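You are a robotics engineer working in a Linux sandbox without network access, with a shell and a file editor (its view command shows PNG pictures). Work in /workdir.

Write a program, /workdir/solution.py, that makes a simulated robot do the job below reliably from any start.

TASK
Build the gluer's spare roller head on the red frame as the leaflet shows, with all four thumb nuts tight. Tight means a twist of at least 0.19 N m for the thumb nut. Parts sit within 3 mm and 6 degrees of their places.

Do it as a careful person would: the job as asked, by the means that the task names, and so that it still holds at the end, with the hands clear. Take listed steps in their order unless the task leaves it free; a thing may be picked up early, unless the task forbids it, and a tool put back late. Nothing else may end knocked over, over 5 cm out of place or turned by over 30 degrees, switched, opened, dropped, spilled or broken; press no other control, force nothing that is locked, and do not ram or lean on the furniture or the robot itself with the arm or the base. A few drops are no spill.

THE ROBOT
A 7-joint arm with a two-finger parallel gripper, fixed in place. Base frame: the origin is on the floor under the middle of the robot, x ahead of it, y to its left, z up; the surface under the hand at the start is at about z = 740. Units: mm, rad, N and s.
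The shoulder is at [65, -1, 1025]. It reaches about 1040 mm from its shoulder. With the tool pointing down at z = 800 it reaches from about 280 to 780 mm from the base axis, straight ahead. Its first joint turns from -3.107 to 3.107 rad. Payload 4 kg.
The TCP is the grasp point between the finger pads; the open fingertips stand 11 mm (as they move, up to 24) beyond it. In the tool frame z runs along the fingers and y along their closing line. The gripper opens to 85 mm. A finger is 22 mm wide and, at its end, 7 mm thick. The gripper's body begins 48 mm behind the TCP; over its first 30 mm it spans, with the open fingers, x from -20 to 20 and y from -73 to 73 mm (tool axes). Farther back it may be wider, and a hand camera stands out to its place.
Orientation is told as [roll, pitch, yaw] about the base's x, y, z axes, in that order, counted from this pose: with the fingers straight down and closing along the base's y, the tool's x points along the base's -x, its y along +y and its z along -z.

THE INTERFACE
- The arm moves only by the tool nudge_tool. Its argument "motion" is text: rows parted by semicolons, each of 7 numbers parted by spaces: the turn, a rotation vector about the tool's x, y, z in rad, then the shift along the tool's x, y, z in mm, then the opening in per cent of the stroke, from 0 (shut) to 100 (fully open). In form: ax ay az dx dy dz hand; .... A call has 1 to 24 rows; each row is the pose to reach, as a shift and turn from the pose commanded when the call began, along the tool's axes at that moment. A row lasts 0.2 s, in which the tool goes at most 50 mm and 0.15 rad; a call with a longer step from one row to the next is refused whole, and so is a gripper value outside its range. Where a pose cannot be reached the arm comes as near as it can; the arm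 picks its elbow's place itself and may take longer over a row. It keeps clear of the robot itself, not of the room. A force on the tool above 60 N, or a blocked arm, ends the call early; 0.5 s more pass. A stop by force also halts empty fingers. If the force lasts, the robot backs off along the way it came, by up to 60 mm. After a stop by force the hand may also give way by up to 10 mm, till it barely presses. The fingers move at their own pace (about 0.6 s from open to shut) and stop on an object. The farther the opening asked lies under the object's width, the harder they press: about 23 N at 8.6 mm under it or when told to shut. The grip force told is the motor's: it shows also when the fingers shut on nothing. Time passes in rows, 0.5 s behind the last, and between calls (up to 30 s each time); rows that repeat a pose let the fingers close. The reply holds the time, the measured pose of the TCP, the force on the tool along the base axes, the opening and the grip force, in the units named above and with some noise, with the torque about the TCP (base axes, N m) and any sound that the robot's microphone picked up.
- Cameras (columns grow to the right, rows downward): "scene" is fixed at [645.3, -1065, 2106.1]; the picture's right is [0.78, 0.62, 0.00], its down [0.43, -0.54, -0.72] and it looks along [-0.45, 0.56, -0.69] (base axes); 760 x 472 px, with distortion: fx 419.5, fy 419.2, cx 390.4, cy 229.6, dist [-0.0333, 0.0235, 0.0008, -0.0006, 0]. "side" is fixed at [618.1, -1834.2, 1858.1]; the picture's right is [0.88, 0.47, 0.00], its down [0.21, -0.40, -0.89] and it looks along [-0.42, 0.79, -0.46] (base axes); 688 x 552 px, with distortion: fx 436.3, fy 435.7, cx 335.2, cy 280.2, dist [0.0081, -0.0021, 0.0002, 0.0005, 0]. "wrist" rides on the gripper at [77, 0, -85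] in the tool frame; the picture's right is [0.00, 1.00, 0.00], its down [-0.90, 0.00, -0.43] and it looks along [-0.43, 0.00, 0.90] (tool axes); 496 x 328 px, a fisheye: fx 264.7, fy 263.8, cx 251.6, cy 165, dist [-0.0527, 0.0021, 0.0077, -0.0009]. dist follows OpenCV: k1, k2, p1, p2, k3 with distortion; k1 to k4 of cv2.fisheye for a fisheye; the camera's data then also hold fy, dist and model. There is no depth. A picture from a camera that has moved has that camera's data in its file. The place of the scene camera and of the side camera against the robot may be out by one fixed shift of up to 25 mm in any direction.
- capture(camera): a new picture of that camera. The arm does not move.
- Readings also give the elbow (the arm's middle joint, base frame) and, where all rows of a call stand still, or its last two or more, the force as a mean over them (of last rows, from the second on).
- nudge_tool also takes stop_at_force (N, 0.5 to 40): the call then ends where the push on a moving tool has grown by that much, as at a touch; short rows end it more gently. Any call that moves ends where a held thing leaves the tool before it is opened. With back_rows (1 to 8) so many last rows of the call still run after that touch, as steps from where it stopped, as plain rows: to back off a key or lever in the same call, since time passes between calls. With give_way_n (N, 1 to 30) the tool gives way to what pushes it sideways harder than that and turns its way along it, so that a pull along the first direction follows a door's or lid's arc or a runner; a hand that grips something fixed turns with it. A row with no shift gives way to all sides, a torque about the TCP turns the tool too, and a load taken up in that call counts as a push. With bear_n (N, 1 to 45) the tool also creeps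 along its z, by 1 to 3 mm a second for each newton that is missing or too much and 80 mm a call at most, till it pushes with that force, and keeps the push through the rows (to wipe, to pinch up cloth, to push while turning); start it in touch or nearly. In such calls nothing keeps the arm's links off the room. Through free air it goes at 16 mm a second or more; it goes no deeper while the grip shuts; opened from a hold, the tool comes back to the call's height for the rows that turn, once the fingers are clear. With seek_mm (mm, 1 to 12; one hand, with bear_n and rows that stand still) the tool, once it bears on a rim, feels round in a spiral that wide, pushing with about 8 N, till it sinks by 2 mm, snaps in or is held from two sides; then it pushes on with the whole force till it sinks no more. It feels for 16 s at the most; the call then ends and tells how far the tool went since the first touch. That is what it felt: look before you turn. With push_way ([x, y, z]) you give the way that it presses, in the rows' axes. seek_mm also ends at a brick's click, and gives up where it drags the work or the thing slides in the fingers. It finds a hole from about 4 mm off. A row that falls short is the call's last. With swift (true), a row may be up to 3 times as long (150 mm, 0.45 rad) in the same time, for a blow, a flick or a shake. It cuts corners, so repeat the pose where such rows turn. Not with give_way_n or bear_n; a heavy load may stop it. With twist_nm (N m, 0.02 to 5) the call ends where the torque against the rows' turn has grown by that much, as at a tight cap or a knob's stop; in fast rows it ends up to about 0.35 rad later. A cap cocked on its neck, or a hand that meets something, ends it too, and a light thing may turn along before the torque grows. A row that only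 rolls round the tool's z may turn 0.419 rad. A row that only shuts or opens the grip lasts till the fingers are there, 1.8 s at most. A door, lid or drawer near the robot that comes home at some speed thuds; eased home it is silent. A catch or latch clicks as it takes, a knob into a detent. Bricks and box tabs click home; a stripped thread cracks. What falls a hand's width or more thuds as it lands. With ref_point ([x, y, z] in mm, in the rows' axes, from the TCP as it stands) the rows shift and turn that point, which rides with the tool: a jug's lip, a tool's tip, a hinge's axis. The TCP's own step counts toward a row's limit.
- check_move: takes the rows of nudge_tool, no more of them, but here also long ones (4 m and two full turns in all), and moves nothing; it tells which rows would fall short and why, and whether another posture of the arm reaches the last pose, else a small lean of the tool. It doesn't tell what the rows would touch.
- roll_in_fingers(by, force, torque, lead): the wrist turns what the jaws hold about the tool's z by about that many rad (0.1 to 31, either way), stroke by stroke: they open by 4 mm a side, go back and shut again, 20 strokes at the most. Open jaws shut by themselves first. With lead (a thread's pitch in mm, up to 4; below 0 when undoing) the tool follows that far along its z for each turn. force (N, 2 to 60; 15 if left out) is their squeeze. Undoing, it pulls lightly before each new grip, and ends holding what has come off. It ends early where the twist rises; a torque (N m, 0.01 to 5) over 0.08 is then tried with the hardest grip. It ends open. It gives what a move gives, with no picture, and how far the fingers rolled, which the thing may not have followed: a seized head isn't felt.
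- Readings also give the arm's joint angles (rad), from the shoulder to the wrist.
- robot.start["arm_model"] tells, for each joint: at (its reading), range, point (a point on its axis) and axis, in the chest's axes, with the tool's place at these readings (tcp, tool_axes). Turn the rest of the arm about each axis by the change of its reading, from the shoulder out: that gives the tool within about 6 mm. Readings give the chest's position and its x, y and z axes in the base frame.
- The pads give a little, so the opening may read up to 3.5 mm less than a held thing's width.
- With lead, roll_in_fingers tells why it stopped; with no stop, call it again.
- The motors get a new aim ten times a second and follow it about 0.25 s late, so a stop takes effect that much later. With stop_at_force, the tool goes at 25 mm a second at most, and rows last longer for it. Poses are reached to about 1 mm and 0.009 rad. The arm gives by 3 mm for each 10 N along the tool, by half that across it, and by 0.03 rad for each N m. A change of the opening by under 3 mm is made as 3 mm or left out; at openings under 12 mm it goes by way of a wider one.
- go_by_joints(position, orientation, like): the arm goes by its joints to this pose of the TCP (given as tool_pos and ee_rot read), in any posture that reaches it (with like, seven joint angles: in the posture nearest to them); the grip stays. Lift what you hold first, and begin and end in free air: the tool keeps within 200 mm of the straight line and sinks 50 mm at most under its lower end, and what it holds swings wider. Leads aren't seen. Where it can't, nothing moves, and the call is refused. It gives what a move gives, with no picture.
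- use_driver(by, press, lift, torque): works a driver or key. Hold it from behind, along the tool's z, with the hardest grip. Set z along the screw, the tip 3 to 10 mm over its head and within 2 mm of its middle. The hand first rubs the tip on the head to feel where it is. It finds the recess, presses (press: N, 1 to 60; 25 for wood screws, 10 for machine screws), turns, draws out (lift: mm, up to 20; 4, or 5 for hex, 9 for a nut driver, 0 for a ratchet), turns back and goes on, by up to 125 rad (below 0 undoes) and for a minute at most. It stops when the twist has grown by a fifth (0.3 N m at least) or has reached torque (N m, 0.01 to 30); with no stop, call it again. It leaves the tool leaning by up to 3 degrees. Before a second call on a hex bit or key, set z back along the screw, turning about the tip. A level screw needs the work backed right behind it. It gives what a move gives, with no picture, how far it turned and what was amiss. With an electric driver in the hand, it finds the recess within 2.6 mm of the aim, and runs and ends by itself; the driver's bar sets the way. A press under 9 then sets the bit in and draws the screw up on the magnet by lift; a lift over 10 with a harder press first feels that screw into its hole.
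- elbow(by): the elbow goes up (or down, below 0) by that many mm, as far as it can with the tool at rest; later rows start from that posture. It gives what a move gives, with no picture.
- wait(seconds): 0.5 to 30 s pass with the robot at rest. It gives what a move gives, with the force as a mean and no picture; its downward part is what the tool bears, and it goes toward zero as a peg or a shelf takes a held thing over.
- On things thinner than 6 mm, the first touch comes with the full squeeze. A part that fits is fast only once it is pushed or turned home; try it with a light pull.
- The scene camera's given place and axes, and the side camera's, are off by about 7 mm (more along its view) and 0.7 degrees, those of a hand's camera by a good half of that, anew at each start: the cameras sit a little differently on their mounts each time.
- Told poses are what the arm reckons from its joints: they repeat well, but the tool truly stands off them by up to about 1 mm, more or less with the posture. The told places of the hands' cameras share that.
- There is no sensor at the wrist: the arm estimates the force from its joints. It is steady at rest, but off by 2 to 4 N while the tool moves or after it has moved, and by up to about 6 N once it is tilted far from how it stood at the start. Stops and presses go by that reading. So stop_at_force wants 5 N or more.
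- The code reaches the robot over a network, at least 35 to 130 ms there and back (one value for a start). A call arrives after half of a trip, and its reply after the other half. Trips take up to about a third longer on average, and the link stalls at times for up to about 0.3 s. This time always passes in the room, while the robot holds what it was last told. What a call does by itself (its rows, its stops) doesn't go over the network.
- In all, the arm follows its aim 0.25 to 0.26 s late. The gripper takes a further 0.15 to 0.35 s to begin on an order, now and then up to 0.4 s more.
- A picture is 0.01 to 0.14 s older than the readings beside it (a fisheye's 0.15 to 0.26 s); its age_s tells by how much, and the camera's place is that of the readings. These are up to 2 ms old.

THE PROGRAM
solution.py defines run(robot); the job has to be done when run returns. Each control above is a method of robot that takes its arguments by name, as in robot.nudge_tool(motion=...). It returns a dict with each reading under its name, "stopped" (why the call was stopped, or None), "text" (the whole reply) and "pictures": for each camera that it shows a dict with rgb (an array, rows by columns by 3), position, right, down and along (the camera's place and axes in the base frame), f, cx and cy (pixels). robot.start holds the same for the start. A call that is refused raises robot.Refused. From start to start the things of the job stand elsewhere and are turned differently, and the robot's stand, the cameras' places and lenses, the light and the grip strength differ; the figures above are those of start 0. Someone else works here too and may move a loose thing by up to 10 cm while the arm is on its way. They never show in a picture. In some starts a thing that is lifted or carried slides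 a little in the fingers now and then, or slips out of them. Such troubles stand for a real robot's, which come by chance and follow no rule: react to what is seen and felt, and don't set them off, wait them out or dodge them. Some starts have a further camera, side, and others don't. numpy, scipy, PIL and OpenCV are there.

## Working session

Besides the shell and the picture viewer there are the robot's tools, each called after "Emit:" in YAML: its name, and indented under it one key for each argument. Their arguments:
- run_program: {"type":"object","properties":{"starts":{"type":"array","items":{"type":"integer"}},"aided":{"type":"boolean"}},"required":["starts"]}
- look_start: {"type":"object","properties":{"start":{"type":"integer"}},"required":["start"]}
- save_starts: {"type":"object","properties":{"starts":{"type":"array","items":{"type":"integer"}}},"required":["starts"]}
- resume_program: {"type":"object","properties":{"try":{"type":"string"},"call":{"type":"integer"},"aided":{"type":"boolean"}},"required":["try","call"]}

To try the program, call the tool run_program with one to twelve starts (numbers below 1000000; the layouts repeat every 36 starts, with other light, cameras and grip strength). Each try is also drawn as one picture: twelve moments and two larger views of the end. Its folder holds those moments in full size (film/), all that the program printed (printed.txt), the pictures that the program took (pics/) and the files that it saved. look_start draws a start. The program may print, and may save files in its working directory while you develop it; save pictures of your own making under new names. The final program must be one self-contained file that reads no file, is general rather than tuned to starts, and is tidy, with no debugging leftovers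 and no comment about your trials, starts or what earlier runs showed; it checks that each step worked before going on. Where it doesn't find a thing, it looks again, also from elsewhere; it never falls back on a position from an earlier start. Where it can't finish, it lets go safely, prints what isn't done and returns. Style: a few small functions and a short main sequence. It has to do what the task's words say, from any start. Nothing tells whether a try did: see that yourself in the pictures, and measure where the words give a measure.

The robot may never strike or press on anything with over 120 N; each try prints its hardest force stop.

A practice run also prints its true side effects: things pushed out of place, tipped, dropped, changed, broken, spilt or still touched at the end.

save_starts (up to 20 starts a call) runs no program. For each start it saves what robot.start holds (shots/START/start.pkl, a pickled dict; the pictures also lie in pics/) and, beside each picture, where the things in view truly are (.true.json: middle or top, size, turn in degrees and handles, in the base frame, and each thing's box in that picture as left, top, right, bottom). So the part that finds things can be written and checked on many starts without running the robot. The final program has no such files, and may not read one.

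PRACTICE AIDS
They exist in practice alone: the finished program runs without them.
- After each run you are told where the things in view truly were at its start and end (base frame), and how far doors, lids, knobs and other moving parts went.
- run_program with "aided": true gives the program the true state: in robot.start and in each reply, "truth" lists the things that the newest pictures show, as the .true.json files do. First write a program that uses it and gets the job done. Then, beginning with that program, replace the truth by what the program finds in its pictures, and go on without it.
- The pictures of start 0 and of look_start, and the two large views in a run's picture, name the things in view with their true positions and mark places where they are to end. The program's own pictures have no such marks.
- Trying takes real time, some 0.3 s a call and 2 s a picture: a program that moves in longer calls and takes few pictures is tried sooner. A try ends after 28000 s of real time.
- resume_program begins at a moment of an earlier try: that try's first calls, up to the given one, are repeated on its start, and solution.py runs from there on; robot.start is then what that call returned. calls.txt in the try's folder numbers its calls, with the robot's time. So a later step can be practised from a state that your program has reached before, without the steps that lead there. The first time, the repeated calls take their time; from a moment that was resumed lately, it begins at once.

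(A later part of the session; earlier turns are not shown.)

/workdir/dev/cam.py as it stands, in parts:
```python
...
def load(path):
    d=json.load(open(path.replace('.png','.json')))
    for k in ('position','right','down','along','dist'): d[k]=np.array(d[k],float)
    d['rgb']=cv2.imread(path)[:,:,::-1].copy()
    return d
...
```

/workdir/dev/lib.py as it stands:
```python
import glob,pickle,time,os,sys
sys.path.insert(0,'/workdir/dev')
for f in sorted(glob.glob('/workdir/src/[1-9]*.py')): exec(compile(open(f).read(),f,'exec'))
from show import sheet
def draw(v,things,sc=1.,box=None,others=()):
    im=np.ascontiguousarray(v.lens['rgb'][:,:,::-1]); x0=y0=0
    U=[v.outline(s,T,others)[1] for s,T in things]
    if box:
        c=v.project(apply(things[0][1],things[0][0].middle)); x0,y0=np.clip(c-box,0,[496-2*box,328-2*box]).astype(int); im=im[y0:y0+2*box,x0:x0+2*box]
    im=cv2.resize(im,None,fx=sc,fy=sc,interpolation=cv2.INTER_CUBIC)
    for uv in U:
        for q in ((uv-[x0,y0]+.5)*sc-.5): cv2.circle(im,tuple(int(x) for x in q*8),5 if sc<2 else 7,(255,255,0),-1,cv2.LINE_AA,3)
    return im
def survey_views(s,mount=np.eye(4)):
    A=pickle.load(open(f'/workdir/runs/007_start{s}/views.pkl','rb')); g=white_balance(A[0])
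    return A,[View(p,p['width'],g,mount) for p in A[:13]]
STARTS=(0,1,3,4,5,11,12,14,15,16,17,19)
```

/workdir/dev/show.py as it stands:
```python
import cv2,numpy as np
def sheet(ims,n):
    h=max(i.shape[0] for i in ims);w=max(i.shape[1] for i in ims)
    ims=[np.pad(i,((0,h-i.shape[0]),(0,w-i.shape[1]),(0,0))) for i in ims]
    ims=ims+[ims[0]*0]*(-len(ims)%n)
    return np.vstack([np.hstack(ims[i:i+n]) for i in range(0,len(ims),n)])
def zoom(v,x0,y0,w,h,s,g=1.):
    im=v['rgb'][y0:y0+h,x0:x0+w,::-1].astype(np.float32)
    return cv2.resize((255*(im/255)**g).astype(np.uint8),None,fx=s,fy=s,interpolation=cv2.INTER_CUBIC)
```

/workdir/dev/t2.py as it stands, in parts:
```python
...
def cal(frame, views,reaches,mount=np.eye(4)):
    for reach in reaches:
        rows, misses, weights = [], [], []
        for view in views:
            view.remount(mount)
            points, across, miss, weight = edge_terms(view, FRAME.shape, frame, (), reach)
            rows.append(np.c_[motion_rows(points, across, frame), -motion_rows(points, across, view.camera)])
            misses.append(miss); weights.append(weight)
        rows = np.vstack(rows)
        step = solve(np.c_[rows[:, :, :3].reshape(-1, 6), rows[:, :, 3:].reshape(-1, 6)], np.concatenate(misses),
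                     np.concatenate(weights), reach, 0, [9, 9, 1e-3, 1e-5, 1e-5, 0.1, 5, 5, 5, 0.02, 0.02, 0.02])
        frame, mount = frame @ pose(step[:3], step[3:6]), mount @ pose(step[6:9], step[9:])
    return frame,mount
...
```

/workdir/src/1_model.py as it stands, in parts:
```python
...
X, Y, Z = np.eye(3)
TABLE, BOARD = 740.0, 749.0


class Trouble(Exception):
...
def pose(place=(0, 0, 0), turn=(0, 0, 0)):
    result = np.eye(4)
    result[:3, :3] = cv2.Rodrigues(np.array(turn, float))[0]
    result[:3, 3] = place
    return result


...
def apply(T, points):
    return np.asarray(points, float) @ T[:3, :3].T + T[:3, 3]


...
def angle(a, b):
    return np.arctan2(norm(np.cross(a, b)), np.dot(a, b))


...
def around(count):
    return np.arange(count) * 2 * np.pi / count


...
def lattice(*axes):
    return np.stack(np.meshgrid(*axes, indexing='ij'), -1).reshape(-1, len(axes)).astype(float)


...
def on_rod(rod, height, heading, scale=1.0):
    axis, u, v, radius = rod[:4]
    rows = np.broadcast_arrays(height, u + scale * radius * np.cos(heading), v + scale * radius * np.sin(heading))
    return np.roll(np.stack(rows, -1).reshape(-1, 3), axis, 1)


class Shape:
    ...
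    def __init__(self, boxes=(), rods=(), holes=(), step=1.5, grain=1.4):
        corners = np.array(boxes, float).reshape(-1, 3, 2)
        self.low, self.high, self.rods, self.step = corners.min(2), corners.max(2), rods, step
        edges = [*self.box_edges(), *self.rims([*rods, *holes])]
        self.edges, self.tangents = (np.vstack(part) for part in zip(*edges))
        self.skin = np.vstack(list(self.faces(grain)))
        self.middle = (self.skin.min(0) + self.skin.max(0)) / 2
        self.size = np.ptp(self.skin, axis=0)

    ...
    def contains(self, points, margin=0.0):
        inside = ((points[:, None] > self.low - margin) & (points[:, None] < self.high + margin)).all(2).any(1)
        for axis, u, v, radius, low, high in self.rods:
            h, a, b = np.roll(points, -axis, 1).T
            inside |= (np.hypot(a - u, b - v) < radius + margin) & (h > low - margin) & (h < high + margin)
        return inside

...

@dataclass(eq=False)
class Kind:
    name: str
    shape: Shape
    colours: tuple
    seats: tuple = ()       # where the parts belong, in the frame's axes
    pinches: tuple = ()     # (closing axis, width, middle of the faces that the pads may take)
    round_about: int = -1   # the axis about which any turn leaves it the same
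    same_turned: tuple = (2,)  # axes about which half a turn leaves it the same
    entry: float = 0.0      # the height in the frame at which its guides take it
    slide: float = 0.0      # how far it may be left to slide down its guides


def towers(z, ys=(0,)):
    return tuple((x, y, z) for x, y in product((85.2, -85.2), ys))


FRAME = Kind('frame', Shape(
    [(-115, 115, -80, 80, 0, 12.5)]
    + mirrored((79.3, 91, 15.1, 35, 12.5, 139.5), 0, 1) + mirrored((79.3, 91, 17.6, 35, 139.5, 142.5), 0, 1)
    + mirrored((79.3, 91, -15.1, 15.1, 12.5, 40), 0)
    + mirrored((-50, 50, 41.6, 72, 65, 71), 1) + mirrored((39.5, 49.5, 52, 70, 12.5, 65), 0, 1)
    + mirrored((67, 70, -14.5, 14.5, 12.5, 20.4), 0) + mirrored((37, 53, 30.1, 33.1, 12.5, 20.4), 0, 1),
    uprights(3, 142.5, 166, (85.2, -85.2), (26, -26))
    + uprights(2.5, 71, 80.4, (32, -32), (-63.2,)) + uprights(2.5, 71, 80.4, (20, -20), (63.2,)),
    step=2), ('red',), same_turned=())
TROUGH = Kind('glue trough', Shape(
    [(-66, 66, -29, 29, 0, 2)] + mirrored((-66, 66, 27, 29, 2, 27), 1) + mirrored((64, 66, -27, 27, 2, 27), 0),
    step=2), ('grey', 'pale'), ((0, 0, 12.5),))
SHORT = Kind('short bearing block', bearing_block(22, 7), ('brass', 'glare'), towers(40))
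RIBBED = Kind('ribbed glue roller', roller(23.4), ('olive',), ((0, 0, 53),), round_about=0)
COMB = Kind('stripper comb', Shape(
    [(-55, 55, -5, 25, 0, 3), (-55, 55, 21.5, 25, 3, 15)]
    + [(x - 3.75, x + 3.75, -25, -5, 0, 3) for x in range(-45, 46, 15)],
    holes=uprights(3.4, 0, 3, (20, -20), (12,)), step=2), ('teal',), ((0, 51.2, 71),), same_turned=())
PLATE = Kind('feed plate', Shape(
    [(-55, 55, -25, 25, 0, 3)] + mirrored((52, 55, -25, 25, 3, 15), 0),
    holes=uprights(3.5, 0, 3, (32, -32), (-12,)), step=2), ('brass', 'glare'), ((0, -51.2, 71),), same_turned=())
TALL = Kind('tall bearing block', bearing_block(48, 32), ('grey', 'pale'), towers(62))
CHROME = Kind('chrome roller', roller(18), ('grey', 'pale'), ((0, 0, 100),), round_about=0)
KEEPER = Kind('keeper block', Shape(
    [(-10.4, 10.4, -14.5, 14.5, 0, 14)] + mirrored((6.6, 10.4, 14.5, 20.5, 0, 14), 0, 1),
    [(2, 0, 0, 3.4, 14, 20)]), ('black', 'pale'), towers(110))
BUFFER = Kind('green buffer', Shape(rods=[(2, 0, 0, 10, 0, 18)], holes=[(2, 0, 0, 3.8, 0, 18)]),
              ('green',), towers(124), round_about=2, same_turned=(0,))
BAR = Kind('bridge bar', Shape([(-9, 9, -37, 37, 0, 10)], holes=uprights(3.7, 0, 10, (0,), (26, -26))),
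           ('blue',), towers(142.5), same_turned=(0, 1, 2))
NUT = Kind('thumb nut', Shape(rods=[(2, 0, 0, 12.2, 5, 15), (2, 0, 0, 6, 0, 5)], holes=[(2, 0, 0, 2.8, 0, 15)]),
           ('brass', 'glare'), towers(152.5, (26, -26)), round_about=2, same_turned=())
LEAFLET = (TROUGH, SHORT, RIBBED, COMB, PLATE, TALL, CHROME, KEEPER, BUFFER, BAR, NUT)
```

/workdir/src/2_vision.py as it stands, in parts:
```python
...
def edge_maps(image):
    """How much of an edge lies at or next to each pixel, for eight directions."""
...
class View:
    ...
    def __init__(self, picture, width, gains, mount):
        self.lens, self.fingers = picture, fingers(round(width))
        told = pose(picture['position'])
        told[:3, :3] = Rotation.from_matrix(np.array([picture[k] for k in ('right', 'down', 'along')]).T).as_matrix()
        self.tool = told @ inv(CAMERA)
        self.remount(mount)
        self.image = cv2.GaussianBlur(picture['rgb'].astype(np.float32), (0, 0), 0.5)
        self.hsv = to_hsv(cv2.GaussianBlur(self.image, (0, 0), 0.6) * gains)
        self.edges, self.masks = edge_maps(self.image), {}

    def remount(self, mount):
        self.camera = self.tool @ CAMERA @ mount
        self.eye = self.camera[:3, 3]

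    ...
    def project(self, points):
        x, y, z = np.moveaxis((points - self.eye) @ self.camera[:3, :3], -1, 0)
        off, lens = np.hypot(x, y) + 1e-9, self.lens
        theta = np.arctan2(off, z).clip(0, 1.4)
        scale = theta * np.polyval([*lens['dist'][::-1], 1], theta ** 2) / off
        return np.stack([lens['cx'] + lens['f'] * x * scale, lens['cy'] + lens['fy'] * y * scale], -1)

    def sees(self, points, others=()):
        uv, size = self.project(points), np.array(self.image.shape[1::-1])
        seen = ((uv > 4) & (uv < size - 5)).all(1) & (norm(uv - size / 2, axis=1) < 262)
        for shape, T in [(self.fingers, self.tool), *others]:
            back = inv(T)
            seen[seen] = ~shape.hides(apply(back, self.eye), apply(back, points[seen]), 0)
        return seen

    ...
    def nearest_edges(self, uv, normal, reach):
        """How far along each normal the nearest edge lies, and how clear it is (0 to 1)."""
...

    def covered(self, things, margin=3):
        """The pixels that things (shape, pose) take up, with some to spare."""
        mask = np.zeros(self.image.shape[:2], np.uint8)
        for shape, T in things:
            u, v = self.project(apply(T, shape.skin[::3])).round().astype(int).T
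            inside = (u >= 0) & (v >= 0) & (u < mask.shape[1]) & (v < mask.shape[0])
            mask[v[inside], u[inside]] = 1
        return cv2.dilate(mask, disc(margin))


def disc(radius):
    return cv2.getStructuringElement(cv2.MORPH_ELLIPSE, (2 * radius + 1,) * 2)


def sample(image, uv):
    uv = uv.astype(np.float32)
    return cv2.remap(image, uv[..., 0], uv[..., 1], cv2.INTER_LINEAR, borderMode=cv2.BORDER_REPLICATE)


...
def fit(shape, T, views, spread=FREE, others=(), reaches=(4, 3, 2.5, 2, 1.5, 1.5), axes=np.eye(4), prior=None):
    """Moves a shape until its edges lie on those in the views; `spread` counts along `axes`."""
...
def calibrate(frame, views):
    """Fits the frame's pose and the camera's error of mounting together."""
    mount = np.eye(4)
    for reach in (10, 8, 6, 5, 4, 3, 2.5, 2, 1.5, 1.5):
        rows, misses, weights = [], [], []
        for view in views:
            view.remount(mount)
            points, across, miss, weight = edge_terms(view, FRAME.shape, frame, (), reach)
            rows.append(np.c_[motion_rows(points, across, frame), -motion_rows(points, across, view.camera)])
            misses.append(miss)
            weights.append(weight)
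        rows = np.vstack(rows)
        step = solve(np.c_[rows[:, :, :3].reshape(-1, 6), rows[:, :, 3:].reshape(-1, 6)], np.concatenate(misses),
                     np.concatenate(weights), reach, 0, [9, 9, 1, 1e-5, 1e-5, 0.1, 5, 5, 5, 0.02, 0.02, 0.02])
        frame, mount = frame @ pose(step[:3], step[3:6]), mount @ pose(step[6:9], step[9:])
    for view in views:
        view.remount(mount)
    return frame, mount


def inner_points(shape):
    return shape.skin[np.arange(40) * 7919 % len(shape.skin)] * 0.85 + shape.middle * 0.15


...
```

View /workdir/pics/a.png

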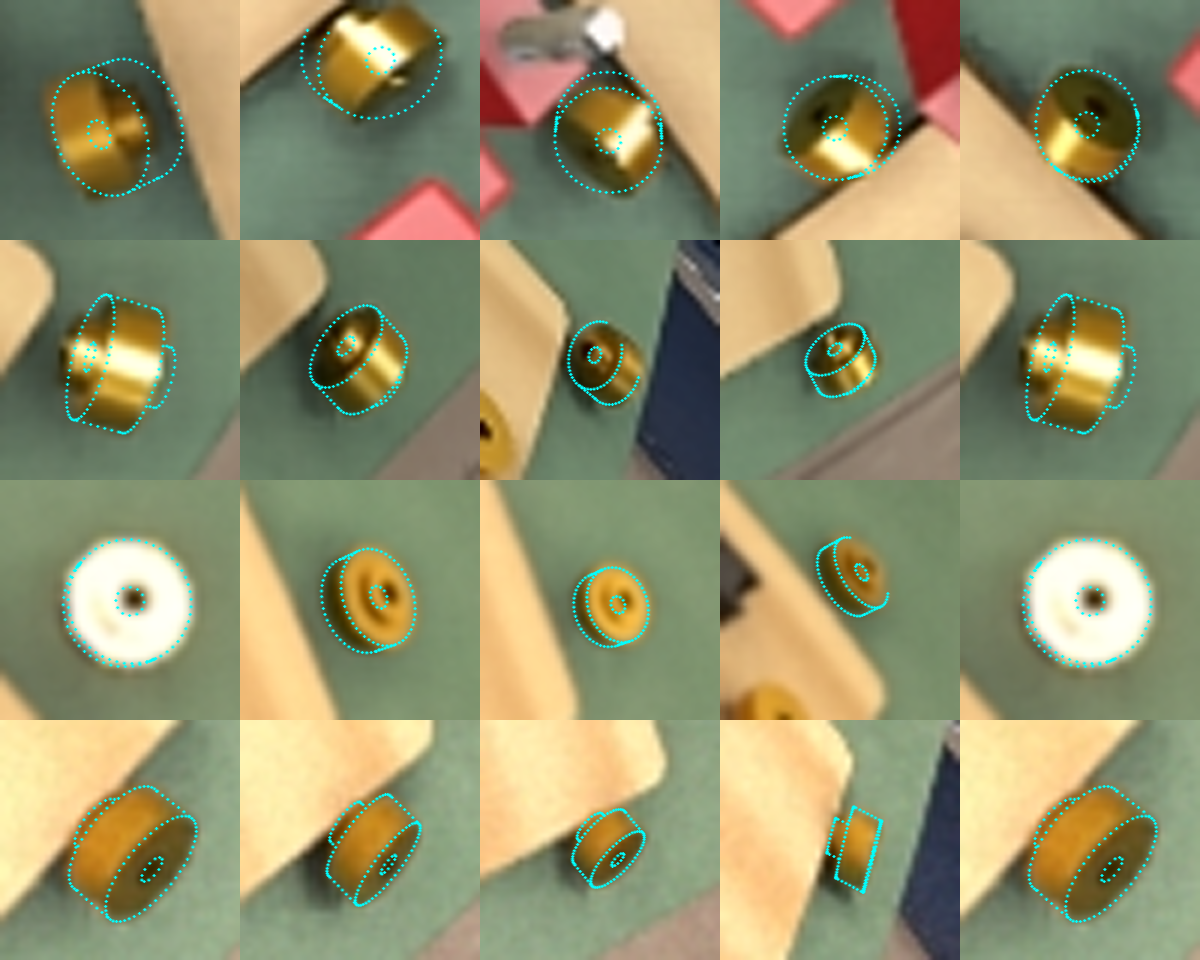

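```bash
cd /workdir && python - <<'E'
import re
s=open('src/2_vision.py').read()
s=s.replace("[9, 9, 1, 1e-5, 1e-5, 0.1,","[9, 9, 1e-3, 1e-5, 1e-5, 0.1,")
a=s.index("    def covered("); b=s.index("def disc(")
s=s[:a]+'''    def covered(self, things):
        """The pixels that things (shape, pose) take up."""
        mask = np.zeros(self.image.shape[:2], np.uint8)
        for shape, T in things:
            for piece in shape.pieces:
                corners = (self.project(apply(T, piece)) * 8).astype(np.int32)
                cv2.fillConvexPoly(mask, cv2.convexHull(corners), 1, shift=3)
        return mask

    def clear_of(self, things):
        """The pixels that show neither the fingers nor the things."""
        return self.field * (1 - cv2.dilate(self.covered([(self.fingers, self.tool), *things]), disc(2)))


'''+s[b:]
s=s.replace("""        self.edges, self.masks = edge_maps(self.image), {}
""","""        self.edges, self.masks = edge_maps(self.image), {}
        rows, columns = self.image.shape[:2]
        self.field = cv2.circle(np.zeros((rows, columns), np.float32), (columns // 2, rows // 2), 262, 1, -1)
        self.field[:4] = self.field[-4:] = self.field[:, :4] = self.field[:, -4:] = 0
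""")
s=s.replace("""        uv, size = self.project(points), np.array(self.image.shape[1::-1])
        seen = ((uv > 4) & (uv < size - 5)).all(1) & (norm(uv - size / 2, axis=1) < 262)
""","""        seen = lookup(self.field, self.project(points)) > 0
""")
s=s.replace('''def sample(image, uv):''','''def lookup(image, uv, *layer):
    u, v = np.moveaxis((uv + 0.5).astype(int), -1, 0)
    return image[(*layer, v.clip(0, image.shape[-2] - 1), u.clip(0, image.shape[-1] - 1))]


def sample(image, uv):''')
a=s.index("def inner_points(")
s=s[:a]+'''@dataclass(eq=False)
class Sighting:
    """A pose for a part, and how well the pictures bear it out."""
    pose: np.ndarray
    edges: float    # the share of its visible edges that were found
    fill: float     # the share of its area that has its colour
    length: float   # the visible edges, in pixels
    spill: float    # the area around it that has its colour, as a share of its own

    @property
    def worth(self):
        return self.length * (self.edges - 0.3) + 0.0 * self.spill


def judge(kind, T, views, others=()):
    found, length, area, filled, spilt = 0, 1e-9, 1e-9, 0, 0
    for view in views:
        _, uv, normal, _, lengths = view.outline(kind.shape, T, others)
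        if len(uv):
            miss, clear = view.nearest_edges(uv, normal, 1.5)
            found, length = found + lengths @ (clear * np.exp(-(miss / 0.9) ** 2)), length + lengths.sum()
            body, clear, colour = view.covered([(kind.shape, T)]), view.clear_of(others), view.mask(kind.colours)
            area, filled = area + (body * clear).sum(), filled + (body * clear * colour).sum()
            spilt += ((cv2.dilate(body, disc(5)) - body) * clear * colour).sum()
    return Sighting(T, found / length, filled / area, length, spilt / area)


def search(kind, views, poses, shifts, others=(), keep=6):
    """The most promising of the poses, each moved by the best of the shifts."""
    shape = kind.shape
    inner = shape.skin[np.arange(60) * 7919 % len(shape.skin)] * 0.85 + shape.middle * 0.15
    scores, counts = np.zeros((len(poses), len(shifts))), np.full(len(poses), 30.0)
    for view in views:
        maps = np.array([*view.edges, 0.5 * view.mask(kind.colours)])
        centre = apply(poses[0], shape.middle)
        drift = view.project(centre + shifts) - view.project(centre)
        for i, T in enumerate(poses):
            _, uv, normal, slope, _ = view.outline(shape, T, others, 220)
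            fill = view.project(apply(T, inner))[:len(uv) // 2]
            layers = np.r_[np.round(np.arctan2(normal[:, 1], normal[:, 0]) * 8 / np.pi) % 8, np.full(len(fill), 8)]
            pixels = np.concatenate([uv + np.tensordot(shifts, slope, (1, 1)), fill + drift[:, None]], 1)
            scores[i] += lookup(maps, pixels, layers.astype(int)).sum(1)
            counts[i] += len(uv)
    order = np.argsort(-scores.max(1) / counts)[:keep]
    return [pose(shifts[scores[i].argmax()]) @ poses[i] for i in order]


@lru_cache
def ways_to_lie(kind, tipped):
    """Poses on the plane z = 0, about the z axis: upright and a little tilted, or tipped over."""
    shape, ways = kind.shape, {}
    large = shape.size.max() > 60
    tilts = (np.pi / 2, np.pi) if tipped else (0,)
    if not large:
        tilts = (0.85, np.pi / 2, 2.3, 2.8, np.pi) if tipped else (0, 0.35)
    spread, lopsided = np.cov(shape.edges.T), shape.edges.mean(0) - shape.middle
    for tilt, side, yaw in product(tilts, around(4), around(60 if large else 20)):
        T = pose(turn=Z * yaw) @ pose(turn=Y * tilt) @ pose(turn=Z * side) @ pose(-shape.middle)
        look = np.r_[(T[:3, :3] @ spread @ T[:3, :3].T).ravel(), T[:3, :3] @ lopsided * 10]
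        ways.setdefault(tuple(np.round(look + 0.123)), pose(-Z * apply(T, shape.edges)[:, 2].min()) @ T)
    return list(ways.values())


def recognise(kind, place, views, others, tipped):
    """The best pose for a part of this kind that lies about this place on the bench."""
    span = np.arange(-6, 7) * 3 if kind.shape.size.max() > 60 else np.arange(-3, 4) * 2.5
    poses = [pose((*place[:2], TABLE)) @ T for T in ways_to_lie(kind, tipped)]
    shifts = lattice(span, span, (0, 9, 18) if kind.shape.size.max() > 60 else (0, 4.5, 9))
    fits = [fit(kind.shape, T, views, others=others) for T in search(kind, views, poses, shifts, others)]
    return max((judge(kind, T, views, others) for T in fits), key=lambda sighting: sighting.worth)
'''
open('src/2_vision.py','w').write(s)
s=open('src/1_model.py').read()
s=s.replace("""        self.middle =""","""        self.pieces = [lattice(*box) for box in corners]
        self.pieces += [on_rod(rod, np.array(rod[4:])[:, None], around(16)) for rod in rods]
        self.middle =""")
open('src/1_model.py','w').write(s)
E
cat > src/3_bench.py <<'E'


# ---------------------------------------------------------------- the bench

CELL, EXTENT = 3, 1440  # the grid of the overhead maps


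@dataclass(eq=False)
class Part:
    kind: Kind
    pose: np.ndarray
    seat: tuple = None  # set once it is built in

    @property
    def middle(self):
        return apply(self.pose, self.kind.shape.middle)


def blobs(mask, least):
    """The outlines of the patches in a map that are larger than `least` square mm."""
    outlines = cv2.findContours(mask.astype(np.uint8), cv2.RETR_EXTERNAL, cv2.CHAIN_APPROX_SIMPLE)[0]
    return [outline for outline in outlines if cv2.contourArea(outline) * CELL ** 2 > least]


def opened(mask, radius):
    return cv2.morphologyEx(mask.astype(np.uint8), cv2.MORPH_OPEN, disc(round(radius / CELL)))


class Bench:
    """What is known of the bench: the frame, the parts and the height of what they lie on."""

    def __init__(self, centre):
        self.corner = np.round(centre[:2]) - EXTENT // 2
        steps = np.arange(EXTENT // CELL) * CELL + CELL // 2
        self.cells = np.dstack([*np.meshgrid(self.corner[0] + steps, self.corner[1] + steps), np.zeros((len(steps),) * 2)])
        self.frame, self.parts = None, []
        self.area = np.ones(self.cells.shape[:2])

    def things(self, but=None, near=None):
        """Shapes and poses of the frame and the parts (near a place)."""
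        return [(FRAME.shape, self.frame)] + [
            (part.kind.shape, part.pose) for part in self.parts
            if part is not but and (near is None or norm(part.middle - near) < 60 + part.kind.shape.size.max() / 2)]

    def overhead(self, views, colours, height, things):
        """For each cell at this height, the share of the views that show these colours there."""
        hits, seen = 0, 0.02
        for view in views:
            uv = view.project(self.cells + Z * height)
            weight = sample(view.clear_of(things), uv) * (200 / norm(self.cells + Z * height - view.eye, axis=2)) ** 2
            hits, seen = hits + weight * sample(view.mask(colours), uv), seen + weight
        return (hits / seen).astype(np.float32), seen > 0.1

    def chart(self, views):
        """Maps the mat, the boards and tall things like the leaflet."""
        mat, seen = self.overhead(views, ('mat',), TABLE, self.things())
        wood, _ = self.overhead(views, ('wood',), BOARD, self.things())
        top = np.zeros(mat.shape, np.uint8)
        cv2.fillConvexPoly(top, cv2.convexHull(np.vstack(blobs(opened(mat > 0.5, 6), 5000))), 1)
        boards = np.zeros_like(top)
        for outline in blobs(opened(wood > 0.5, 9) * top, 20000):
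            cv2.fillConvexPoly(boards, np.int32(cv2.boxPoints(cv2.minAreaRect(outline)).round()), 1)
        tall = opened(cv2.blur(mat + wood, (5, 5)) < 0.25, 48) * top * (1 - boards) * cv2.erode(seen.astype(np.uint8), disc(2))
        self.area = top * (1 - tall)
        self.ground = np.where(boards, BOARD, TABLE) + np.minimum(270, 2.5 * CELL * cv2.distanceTransform(tall, cv2.DIST_L2, 3))
        self.bare = np.where(boards, wood, mat) * self.area > 0.6

    def hints(self, kind, views, count):
        """The places with the most of a kind's colour that no known part explains."""
        size = np.sort(kind.shape.size)
        share, _ = self.overhead(views, kind.colours, BOARD + 0.6 * kind.shape.size[2], self.things())
        share = cv2.GaussianBlur(share * self.area.astype(np.float32), (0, 0), 0.28 * np.sqrt(size[1] * size[2]) / CELL)
        peaks = (share == cv2.dilate(share, disc(4))) & (share > 0.12)
        return self.cells[peaks][np.argsort(-share[peaks])[:count]] + Z * (BOARD + 10)
E
cat > dev/t4.py <<'E'
from lib import *
MO=pickle.load(open('dev/mounts.pkl','rb'))
NAME={TROUGH:'glue trough',PLATE:'brass feed plate'}
ims=[]
for s in map(int,sys.argv[1:]):
    A,V=survey_views(s); T,m=calibrate(MO[s][0],V); t0=time.time()
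    B=Bench(T[:3,3]); B.frame=T; B.chart(V); log=[]
    for kind in (RIBBED,CHROME,TROUGH,PLATE,COMB,BAR,TALL,KEEPER,BUFFER,SHORT,NUT):
        n=len(kind.seats); S=[]; t1=time.time()
        tr=[t for t in A[0]['truth'] if t['name']==NAME.get(kind,kind.name)]
        for c in B.hints(kind,V,n+3):
            O=B.things(near=c)
            W=sorted([v for v in V if v.sees(c[None],O[:1])[0]],key=lambda v:norm(v.eye-c))[:4]
            if not W: continue
            r=recognise(kind,c,W,O,False)
            if r.edges<.6 and kind.shape.size.max()<60: r=max(r,recognise(kind,c,W,O,True),key=lambda r:r.worth)
            S.append(r)
        txt=''
        for r in S:
            mid=apply(r.pose,kind.shape.middle); d=min([norm(mid-t['centre']) for t in tr]+[999])
            txt+=f" [{'%.1f'%d if d<20 else '--' if tr else mid.round().astype(int)} t{np.degrees(angle(r.pose[:3,2],Z)):.0f} e{r.edges*100:.0f} f{r.fill*100:.0f} s{r.spill*100:.0f}]"
        print(s,kind.name[:8],txt,'%.0fs'%(time.time()-t1))
        for r in sorted(S,key=lambda r:-r.edges*min(r.fill,.5))[:n]: B.parts.append(Part(kind,r.pose))
    im=np.dstack([B.area*90,B.bare*120,np.clip((B.ground-740)*8,0,255)]).astype(np.uint8)
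    for p in B.parts:
        q=((apply(p.pose,p.kind.shape.edges)[:,:2]-B.corner)/CELL).astype(int); im[q[:,1],q[:,0]]=255
    ims.append(im[::-1])
cv2.imwrite(f'pics/m{sys.argv[1]}.png',sheet(ims,3))
E
(python dev/t4.py 0 3 11 > /tmp/o1 2>&1 &); python dev/t4.py 19 14 12 > /tmp/o2 2>&1; sleep 8; cat /tmp/o1 /tmp/o2; python -c "
import cv2,numpy as np
cv2.imwrite('/workdir/pics/a.png',np.vstack([cv2.imread('/workdir/pics/m0.png'),cv2.imread('/workdir/pics/m19.png')]))"
```

```text
0 ribbed g  [0.9 t1 e47 f52 s0] [-- t4 e63 f68 s2] [-- t1 e22 f16 s1] 2s
0 chrome r  [-- t2 e22 f75 s17] [-- t0 e15 f85 s46] [-- t2 e27 f100 s84] [-- t6 e19 f85 s56] 2s
0 glue tro  [1.0 t6 e58 f66 s1] [-- t4 e12 f83 s23] [-- t5 e12 f78 s29] [-- t1 e12 f58 s9] 3s
0 feed pla  [0.8 t8 e62 f92 s1] [-- t7 e30 f14 s0] [-- t7 e36 f0 s2] [-- t7 e16 f8 s0] 4s
0 stripper  [1.1 t8 e61 f88 s4] 2s
0 bridge b  [1.3 t3 e69 f71 s0] [1.2 t2 e62 f56 s0] 1s
0 tall bea  [-- t30 e27 f89 s59] [-- t22 e30 f83 s65] [-- t127 e13 f92 s55] [-- t40 e33 f97 s48] [-- t83 e25 f89 s68] 8s
0 keeper b  [-- t83 e32 f97 s61] [0.7 t1 e62 f52 s0] [0.9 t0 e45 f45 s0] [-- t144 e18 f47 s42] [-- t141 e22 f29 s17] 8s
0 green bu  [1.6 t93 e52 f80 s0] [0.7 t1 e81 f55 s0] 1s
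0 short be  [-- t90 e20 f47 s1] [-- t85 e23 f42 s0] [0.5 t88 e51 f55 s3] [-- t95 e17 f36 s0] [0.4 t89 e51 f55 s3] 12s
0 thumb nu  [[595 -56 758] t1 e84 f74 s0] [[701 -73 758] t4 e81 f64 s0] [[244 401 757] t2 e79 f64 s0] [[544  88 761] t92 e38 f46 s32] [[1001   80  753] t47 e30 f10 s18] [[255 456 755] t87 e28 f19 s6] [[272 476 748] t90 e26 f21 s16] 5s
3 ribbed g  [1.0 t1 e46 f55 s0] [-- t3 e100 f78 s0] [-- t10 e16 f15 s2] [-- t2 e22 f16 s0] 3s
3 chrome r  [-- t6 e26 f79 s23] [-- t2 e15 f77 s26] [-- t13 e16 f84 s66] [-- t0 e25 f75 s31] 3s
3 glue tro  [-- t3 e14 f68 s14] [-- t11 e17 f79 s23] [-- t11 e19 f25 s12] [-- t2 e12 f55 s7] 3s
3 feed pla  [0.6 t8 e55 f91 s0] [-- t15 e27 f13 s0] [-- t41 e25 f9 s0] 3s
3 stripper  [0.6 t0 e64 f74 s0] 2s
3 bridge b  [1.4 t6 e70 f73 s0] [0.9 t5 e70 f73 s0] 2s
3 tall bea  [-- t111 e26 f92 s40] [-- t107 e22 f95 s46] [-- t29 e25 f91 s25] [-- t156 e23 f92 s57] [1.4 t14 e56 f63 s10] 11s
3 keeper b  [-- t47 e37 f97 s59] [1.4 t0 e55 f54 s2] [-- t156 e27 f60 s112] [1.6 t4 e44 f63 s3] [-- t150 e25 f87 s61] 8s
3 green bu  [1.1 t1 e79 f55 s0] [0.8 t2 e77 f54 s0] 1s
3 short be  [-- t96 e25 f50 s0] [1.0 t1 e55 f63 s1] [-- t95 e25 f34 s0] [-- t88 e26 f28 s8] [1.3 t0 e63 f13 s1] 9s
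3 thumb nu  [[177 512 748] t4 e79 f57 s2] [[ 79 603 748] t7 e73 f49 s0] [[545 313 759] t45 e37 f13 s2] [[1006  274  750] t54 e37 f35 s21] [[609 103 758] t4 e79 f28 s1] [[293 670 752] t22 e16 f12 s1] [[308 683 760] t52 e24 f5 s1] 5s
11 ribbed g  [2.5 t1 e51 f48 s0] [-- t12 e62 f59 s1] [-- t12 e76 f86 s6] [-- t1 e25 f16 s1] 2s
11 chrome r  [-- t2 e21 f82 s24] [-- t3 e16 f84 s56] [-- t1 e11 f88 s50] [-- t1 e17 f87 s44] 3s
11 glue tro  [-- t7 e10 f69 s21] [-- t3 e14 f73 s21] [-- t6 e17 f70 s24] [-- t3 e13 f65 s21] 3s
11 feed pla  [1.1 t1 e60 f75 s0] [-- t11 e23 f10 s3] [-- t15 e27 f7 s0] [-- t9 e17 f8 s0] 4s
11 stripper  [1.4 t5 e66 f84 s1] 2s
11 bridge b  [2.0 t1 e68 f61 s1] [0.9 t2 e74 f45 s0] 2s
11 tall bea  [-- t24 e27 f96 s59] [-- t34 e26 f57 s63] [-- t77 e23 f90 s45] [-- t133 e27 f86 s25] [-- t149 e24 f100 s87] 10s
11 keeper b  [-- t109 e30 f97 s54] [18.6 t161 e42 f45 s8] [-- t146 e42 f71 s91] [-- t34 e37 f18 s234] [0.9 t1 e67 f47 s0] 5s
11 green bu  [3.5 t7 e67 f77 s6] [0.7 t1 e84 f50 s0] 1s
11 short be  [0.7 t1 e59 f66 s1] [-- t163 e31 f37 s0] [-- t94 e20 f36 s0] [-- t55 e24 f22 s2] [0.7 t1 e65 f23 s0] 9s
11 thumb nu  [[640 -96 753] t50 e63 f73 s1] [[247 383 758] t0 e75 f60 s0] [[1034  114  755] t56 e34 f33 s16] [[308 511 745] t19 e27 f11 s8] [[669  16 758] t3 e81 f19 s1] [[192 511 757] t2 e82 f21 s0] [[302 491 764] t47 e32 f15 s5] 5s
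19 ribbed g  [1.1 t3 e54 f59 s0] [-- t5 e96 f82 s0] [-- t8 e15 f35 s5] [-- t2 e26 f24 s3] 3s
19 chrome r  [-- t1 e14 f69 s35] [-- t4 e32 f75 s18] [-- t6 e24 f77 s50] [-- t1 e20 f77 s48] 3s
19 glue tro  [-- t4 e19 f69 s17] [-- t8 e26 f73 s18] [-- t9 e20 f69 s21] [-- t4 e15 f62 s25] 3s
19 feed pla  [1.2 t5 e64 f91 s0] [-- t16 e24 f8 s1] [-- t9 e17 f3 s1] [-- t7 e21 f12 s0] 4s
19 stripper  [0.9 t0 e69 f65 s0] 2s
19 bridge b  [1.0 t2 e71 f70 s0] [1.2 t1 e79 f59 s0] 1s
19 tall bea  [-- t34 e25 f94 s44] [-- t151 e20 f99 s92] [-- t96 e32 f85 s28] [-- t158 e30 f97 s50] [-- t154 e23 f99 s73] 11s
19 keeper b  [-- t13 e29 f89 s77] [1.0 t2 e71 f52 s0] [0.6 t1 e67 f55 s0] [-- t142 e22 f94 s74] [-- t126 e28 f76 s57] 6s
19 green bu  [1.1 t0 e83 f52 s0] [1.3 t0 e82 f48 s0] 1s
19 short be  [-- t131 e19 f48 s1] [-- t139 e22 f32 s3] [-- t93 e21 f31 s1] [-- t58 e26 f28 s1] [6.1 t115 e58 f48 s2] 11s
19 thumb nu  [[555  84 757] t1 e82 f50 s1] [[486 265 751] t31 e39 f49 s0] [[136 588 757] t1 e83 f51 s1] [[993 225 766] t59 e35 f38 s23] [[539 218 759] t90 e42 f21 s36] [[265 608 738] t31 e17 f10 s4] [[279 615 745] t70 e37 f6 s2] 6s
14 ribbed g  [1.0 t1 e53 f63 s0] [-- t17 e41 f34 s0] [-- t1 e25 f23 s0] [-- t1 e37 f40 s12] 3s
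14 chrome r  [-- t1 e30 f100 s104] [-- t2 e32 f73 s15] [-- t8 e14 f66 s29] [-- t0 e23 f66 s59] 2s
14 glue tro  [-- t5 e39 f89 s41] [-- t8 e19 f66 s23] [-- t8 e22 f77 s36] [-- t2 e25 f77 s29] 2s
14 feed pla  [0.8 t6 e65 f93 s0] [-- t11 e19 f9 s2] [-- t3 e21 f4 s4] [-- t3 e23 f7 s1] 4s
14 stripper  [0.9 t5 e69 f77 s1] 2s
14 bridge b  [0.8 t1 e67 f73 s0] [1.2 t2 e69 f67 s0] 2s
14 tall bea  [-- t37 e32 f58 s64] [-- t141 e31 f79 s89] [-- t164 e44 f74 s65] [-- t33 e30 f91 s72] [-- t127 e55 f94 s97] 7s
14 keeper b  [-- t77 e41 f81 s51] [0.7 t1 e64 f52 s0] [1.2 t1 e59 f54 s0] [-- t172 e35 f82 s46] [-- t164 e26 f84 s32] 7s
14 green bu  [0.5 t0 e79 f57 s0] [0.6 t1 e81 f55 s0] 1s
14 short be  [-- t134 e20 f46 s0] [1.0 t0 e68 f51 s0] [-- t90 e23 f39 s1] [-- t96 e25 f27 s3] [-- t52 e24 f36 s2] 10s
14 thumb nu  [[205 315 756] t1 e81 f71 s0] [[ 621 -161  748] t8 e37 f49 s0] [[199 391 756] t1 e81 f57 s1] [[560  46 765] t49 e37 f17 s19] 3s
12 ribbed g  [2.1 t2 e50 f58 s0] [-- t1 e58 f67 s10] [-- t2 e27 f25 s1] 2s
12 chrome r  [-- t0 e24 f80 s24] [-- t1 e17 f79 s59] [-- t1 e12 f61 s29] [-- t2 e14 f64 s29] 3s
12 glue tro  [-- t14 e24 f77 s28] [-- t4 e19 f60 s15] [-- t1 e18 f61 s25] [-- t5 e13 f62 s14] 3s
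12 feed pla  [2.7 t3 e33 f89 s3] [-- t13 e23 f13 s3] [-- t10 e15 f11 s0] [-- t4 e9 f11 s0] 5s
12 stripper  [1.6 t17 e55 f93 s5] 2s
12 bridge b  [1.6 t2 e67 f73 s0] [1.5 t4 e65 f73 s0] 2s
12 tall bea  [-- t137 e23 f65 s112] [-- t40 e26 f91 s51] [-- t131 e27 f83 s44] [-- t143 e21 f94 s76] [-- t96 e25 f82 s21] 10s
12 keeper b  [-- t82 e41 f75 s51] [1.2 t1 e60 f58 s0] [1.8 t1 e59 f54 s0] [-- t61 e15 f95 s87] [-- t41 e31 f67 s63] 7s
12 green bu  [3.1 t4 e59 f72 s0] [0.6 t0 e77 f66 s0] 1s
12 short be  [-- t97 e24 f49 s5] [-- t94 e20 f48 s0] [1.7 t0 e55 f62 s0] [-- t84 e18 f51 s2] [-- t52 e19 f45 s1] 13s
12 thumb nu  [[319 491 757] t0 e81 f80 s0] [[730 100 758] t2 e68 f78 s1] [[329 418 757] t2 e85 f78 s0] [[659 179 756] t102 e35 f61 s42] [[370 567 752] t84 e29 f16 s9] [[387 587 747] t85 e23 f16 s8] [[244 470 756] t95 e30 f8 s0] 5s
```

View /workdir/pics/a.png

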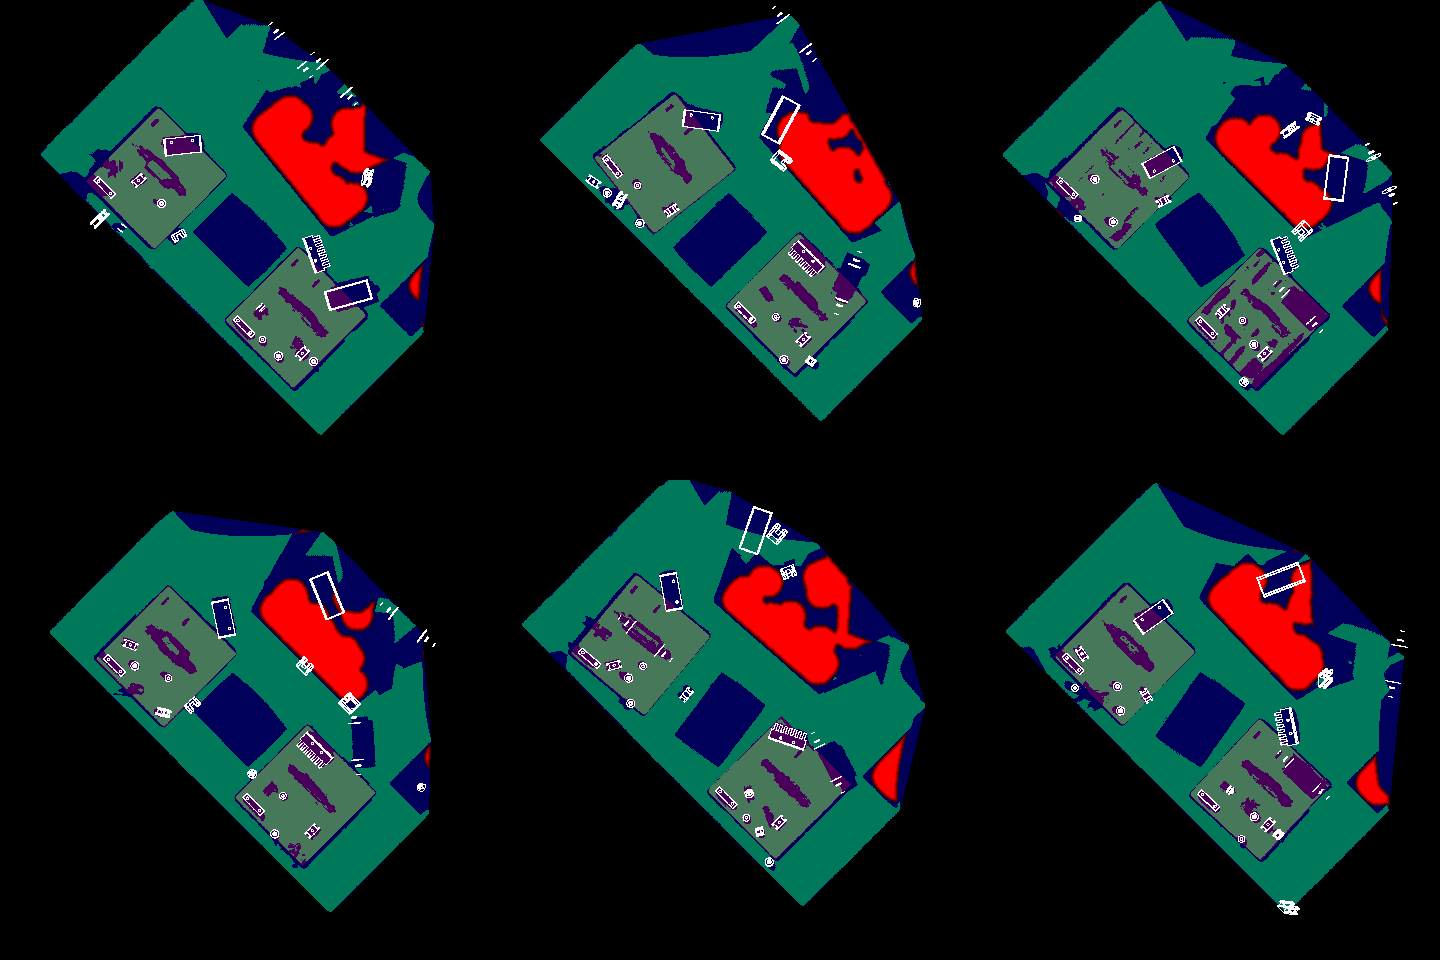

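```bash
cd /workdir && python - <<'E'
s=open('src/3_bench.py').read()
a=s.index("    def chart(")
s=s[:a]+'''    def chart(self, views):
        """Maps the mat, the boards and tall things like the leaflet."""
        mat = self.overhead(views, ('mat',), TABLE, self.things())
        wood = self.overhead(views, ('wood',), BOARD, self.things())
        top = filled(mat, [cv2.convexHull(np.vstack(blobs(opened(mat > 0.5, 6), 5000)))])
        boards = filled(mat, [cv2.boxPoints(cv2.minAreaRect(b)) for b in blobs(opened(wood > 0.5, 9) * top, 30000)])
        strange = (cv2.blur(mat + wood, (5, 5)) < 0.3) * top * (1 - boards) * (1 - self.footprint(self.things(), 30))
        tall = filled(mat, [cv2.convexHull(b) for b in blobs(opened(strange, 45), 0)])
        tall |= cv2.dilate(tall, disc(24 // CELL)) * strange
        self.area = top * (1 - tall) * (norm(self.cells[..., :2] - SHOULDER[:2], axis=2) < 990)
        self.ground = np.where(boards, BOARD, TABLE) + np.minimum(270, 2.5 * CELL * cv2.distanceTransform(tall, cv2.DIST_L2, 3))
        self.bare = np.where(boards, wood, mat) * self.area > 0.6

    def footprint(self, things, margin):
        outlines = [cv2.convexHull(np.float32((apply(T, shape.edges)[:, :2] - self.corner) / CELL)) for shape, T in things]
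        return cv2.dilate(filled(self.area, outlines), disc(margin // CELL))

    def hints(self, kind, views, count):
        """The places with the most of a kind's colour that no known part explains."""
        size = np.sort(kind.shape.size)
        share = self.overhead(views, kind.colours, BOARD + 0.6 * kind.shape.size[2], self.things())
        share, blur = share * np.float32(self.area), 0.28 * np.sqrt(size[1] * size[2]) / CELL
        share = cv2.GaussianBlur(share, (0, 0), blur) - cv2.GaussianBlur(share, (0, 0), 2 * blur)
        peaks = (share == cv2.dilate(share, disc(4))) & (share > 0.04) & (self.area > 0)
        return self.cells[peaks][np.argsort(-share[peaks])[:count]] + Z * (BOARD + 10)

    def missing(self, kind):
        return len(kind.seats) - sum(part.kind is kind for part in self.parts)

    def discover(self, views):
        """Adds the missing parts that the views show: first the plain cases, then tipped and doubtful ones."""
        kinds = sorted(LEAFLET, key=lambda kind: -kind.shape.size.max())
        for tipped, kind in product((False, True), kinds):
            sightings = []
            for place in self.hints(kind, views, self.missing(kind) + 6) if self.missing(kind) else ():
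                others = self.things(near=place)
                nearest = sorted((v for v in views if v.sees(place[None], others[:1])[0]), key=lambda v: norm(v.eye - place))
                if len(nearest) > 1:
                    sightings += [recognise(kind, place, nearest[:4], others, way) for way in {False, tipped}]
            sightings.sort(key=lambda sighting: -sighting.merit)
            if DEBUG: DEBUG(kind, tipped, sightings)
            for sighting in sightings:
                part = Part(kind, sighting.pose)
                if self.missing(kind) and sighting.merit > (0.38 if tipped else 0.55) and self.has_room_for(part):
                    self.parts.append(part)

    def has_room_for(self, part):
        skin = apply(part.pose, part.kind.shape.skin[::11])
        return all(shape.contains(apply(inv(T), skin), 1).mean() < 0.12 for shape, T in self.things(part, part.middle))
DEBUG = None
'''
s=s.replace("return (hits / seen).astype(np.float32), seen > 0.1","return np.float32(hits / seen)")
s=s.replace('''class Bench:''','''def filled(like, outlines):
    mask = np.zeros(like.shape, np.uint8)
    for outline in outlines:
        cv2.fillConvexPoly(mask, np.int32(np.round(outline)), 1)
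    return mask


class Bench:''')
open('src/3_bench.py','w').write(s)
s=open('src/1_model.py').read()
s=s.replace("TABLE, BOARD = 740.0, 749.0\n","TABLE, BOARD = 740.0, 749.0\nSHOULDER = np.array([60.0, 0.0, 1025.0])\n")
open('src/1_model.py','w').write(s)
s=open('src/2_vision.py').read()
s=s.replace('''        return self.length * (self.edges - 0.3) + 0.0 * self.spill
''','''        """For choosing between poses of one part."""
        return self.length * (self.edges - 0.3 - 0.3 * self.spill)

    @property
    def merit(self):
        """For telling whether the part is there at all."""
        return (self.edges + 0.3 * min(self.fill, 0.5) - 0.5 * self.spill - 0.05) * self.length / (self.length + 30)
''')
s=s.replace("tilts = (np.pi / 2, np.pi) if tipped else (0,)","tilts = (0.3, np.pi / 2, np.pi) if tipped else (0, 0.14)")
open('src/2_vision.py','w').write(s)
E
cat > dev/t4.py <<'E'
from lib import *
import lib
MO=pickle.load(open('dev/mounts.pkl','rb'))
NAME={PLATE:'brass feed plate'}
ims=[]
for s in map(int,sys.argv[1:]):
    A,V=survey_views(s); T,m=calibrate(MO[s][0],V); t0=time.time()
    B=Bench(T[:3,3]); B.frame=T; B.chart(V)
    def err(kind,T):
        tr=[t for t in A[0]['truth'] if t['name']==NAME.get(kind,kind.name)]
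        return min([norm(apply(T,kind.shape.middle)-t['centre']) for t in tr]+[999])
    def dbg(kind,tipped,S):
        n=B.missing(kind)
        if n and (tipped or len(S)<n or S[n-1].merit<.55 or any(err(kind,r.pose)>4 for r in S[:n]) and kind is not NUT or len(S)>n and S[n].merit>.42):
            print(' ',s,kind.name[:8],tipped,n,' '.join(f"[{min(99,err(kind,r.pose)):.0f} t{np.degrees(angle(r.pose[:3,2],Z)):.0f} m{r.merit*100:.0f} e{r.edges*100:.0f} f{r.fill*100:.0f} s{r.spill*100:.0f}]" for r in S[:n+1]))
    lib.DEBUG=dbg; B.discover(V)
    print(s,'%.0fs'%(time.time()-t0),'missing',[k.name for k in LEAFLET if B.missing(k)],'bad',[(p.kind.name,round(err(p.kind,p.pose))) for p in B.parts if p.kind is not NUT and err(p.kind,p.pose)>2.6])
    im=np.dstack([B.area*90,B.bare*120,np.clip((B.ground-740)*8,0,255)]).astype(np.uint8)
    for p in B.parts:
        q=((apply(p.pose,p.kind.shape.skin)[:,:2]-B.corner)/CELL).astype(int); im[q[:,1],q[:,0]]=255
    ims.append(im[::-1][60:450,20:])
cv2.imwrite(f'pics/m{sys.argv[1]}.png',sheet(ims,3))
E
export OMP_NUM_THREADS=1 OPENBLAS_NUM_THREADS=1; (python dev/t4.py 0 1 3 4 5 11 > /tmp/o1 2>&1 &); python dev/t4.py 19 17 16 15 14 12 > /tmp/o2 2>&1; while pgrep -f t4.py >/dev/null; do sleep 2; done; cat /tmp/o1 /tmp/o2; python -c "
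import cv2,numpy as np
cv2.imwrite('/workdir/pics/a.png',np.vstack([cv2.imread('/workdir/pics/m0.png'),cv2.imread('/workdir/pics/m19.png')]))"
```

```text
Still running in the background as job /tmp/bash_jobs.1000/3d550a069b8f (pid 2119).
```

```bash
kill -- -$(cat /tmp/bash_jobs.1000/3d550a069b8f/pid); cd /workdir; cat /tmp/o1 /tmp/o2; python -c "
import cv2,numpy as np
cv2.imwrite('/workdir/pics/a.png',cv2.resize(np.vstack([cv2.imread('/workdir/pics/m0.png'),cv2.imread('/workdir/pics/m19.png')]),None,fx=.8,fy=.8,interpolation=cv2.INTER_AREA))"
```

```text
(no output)
```

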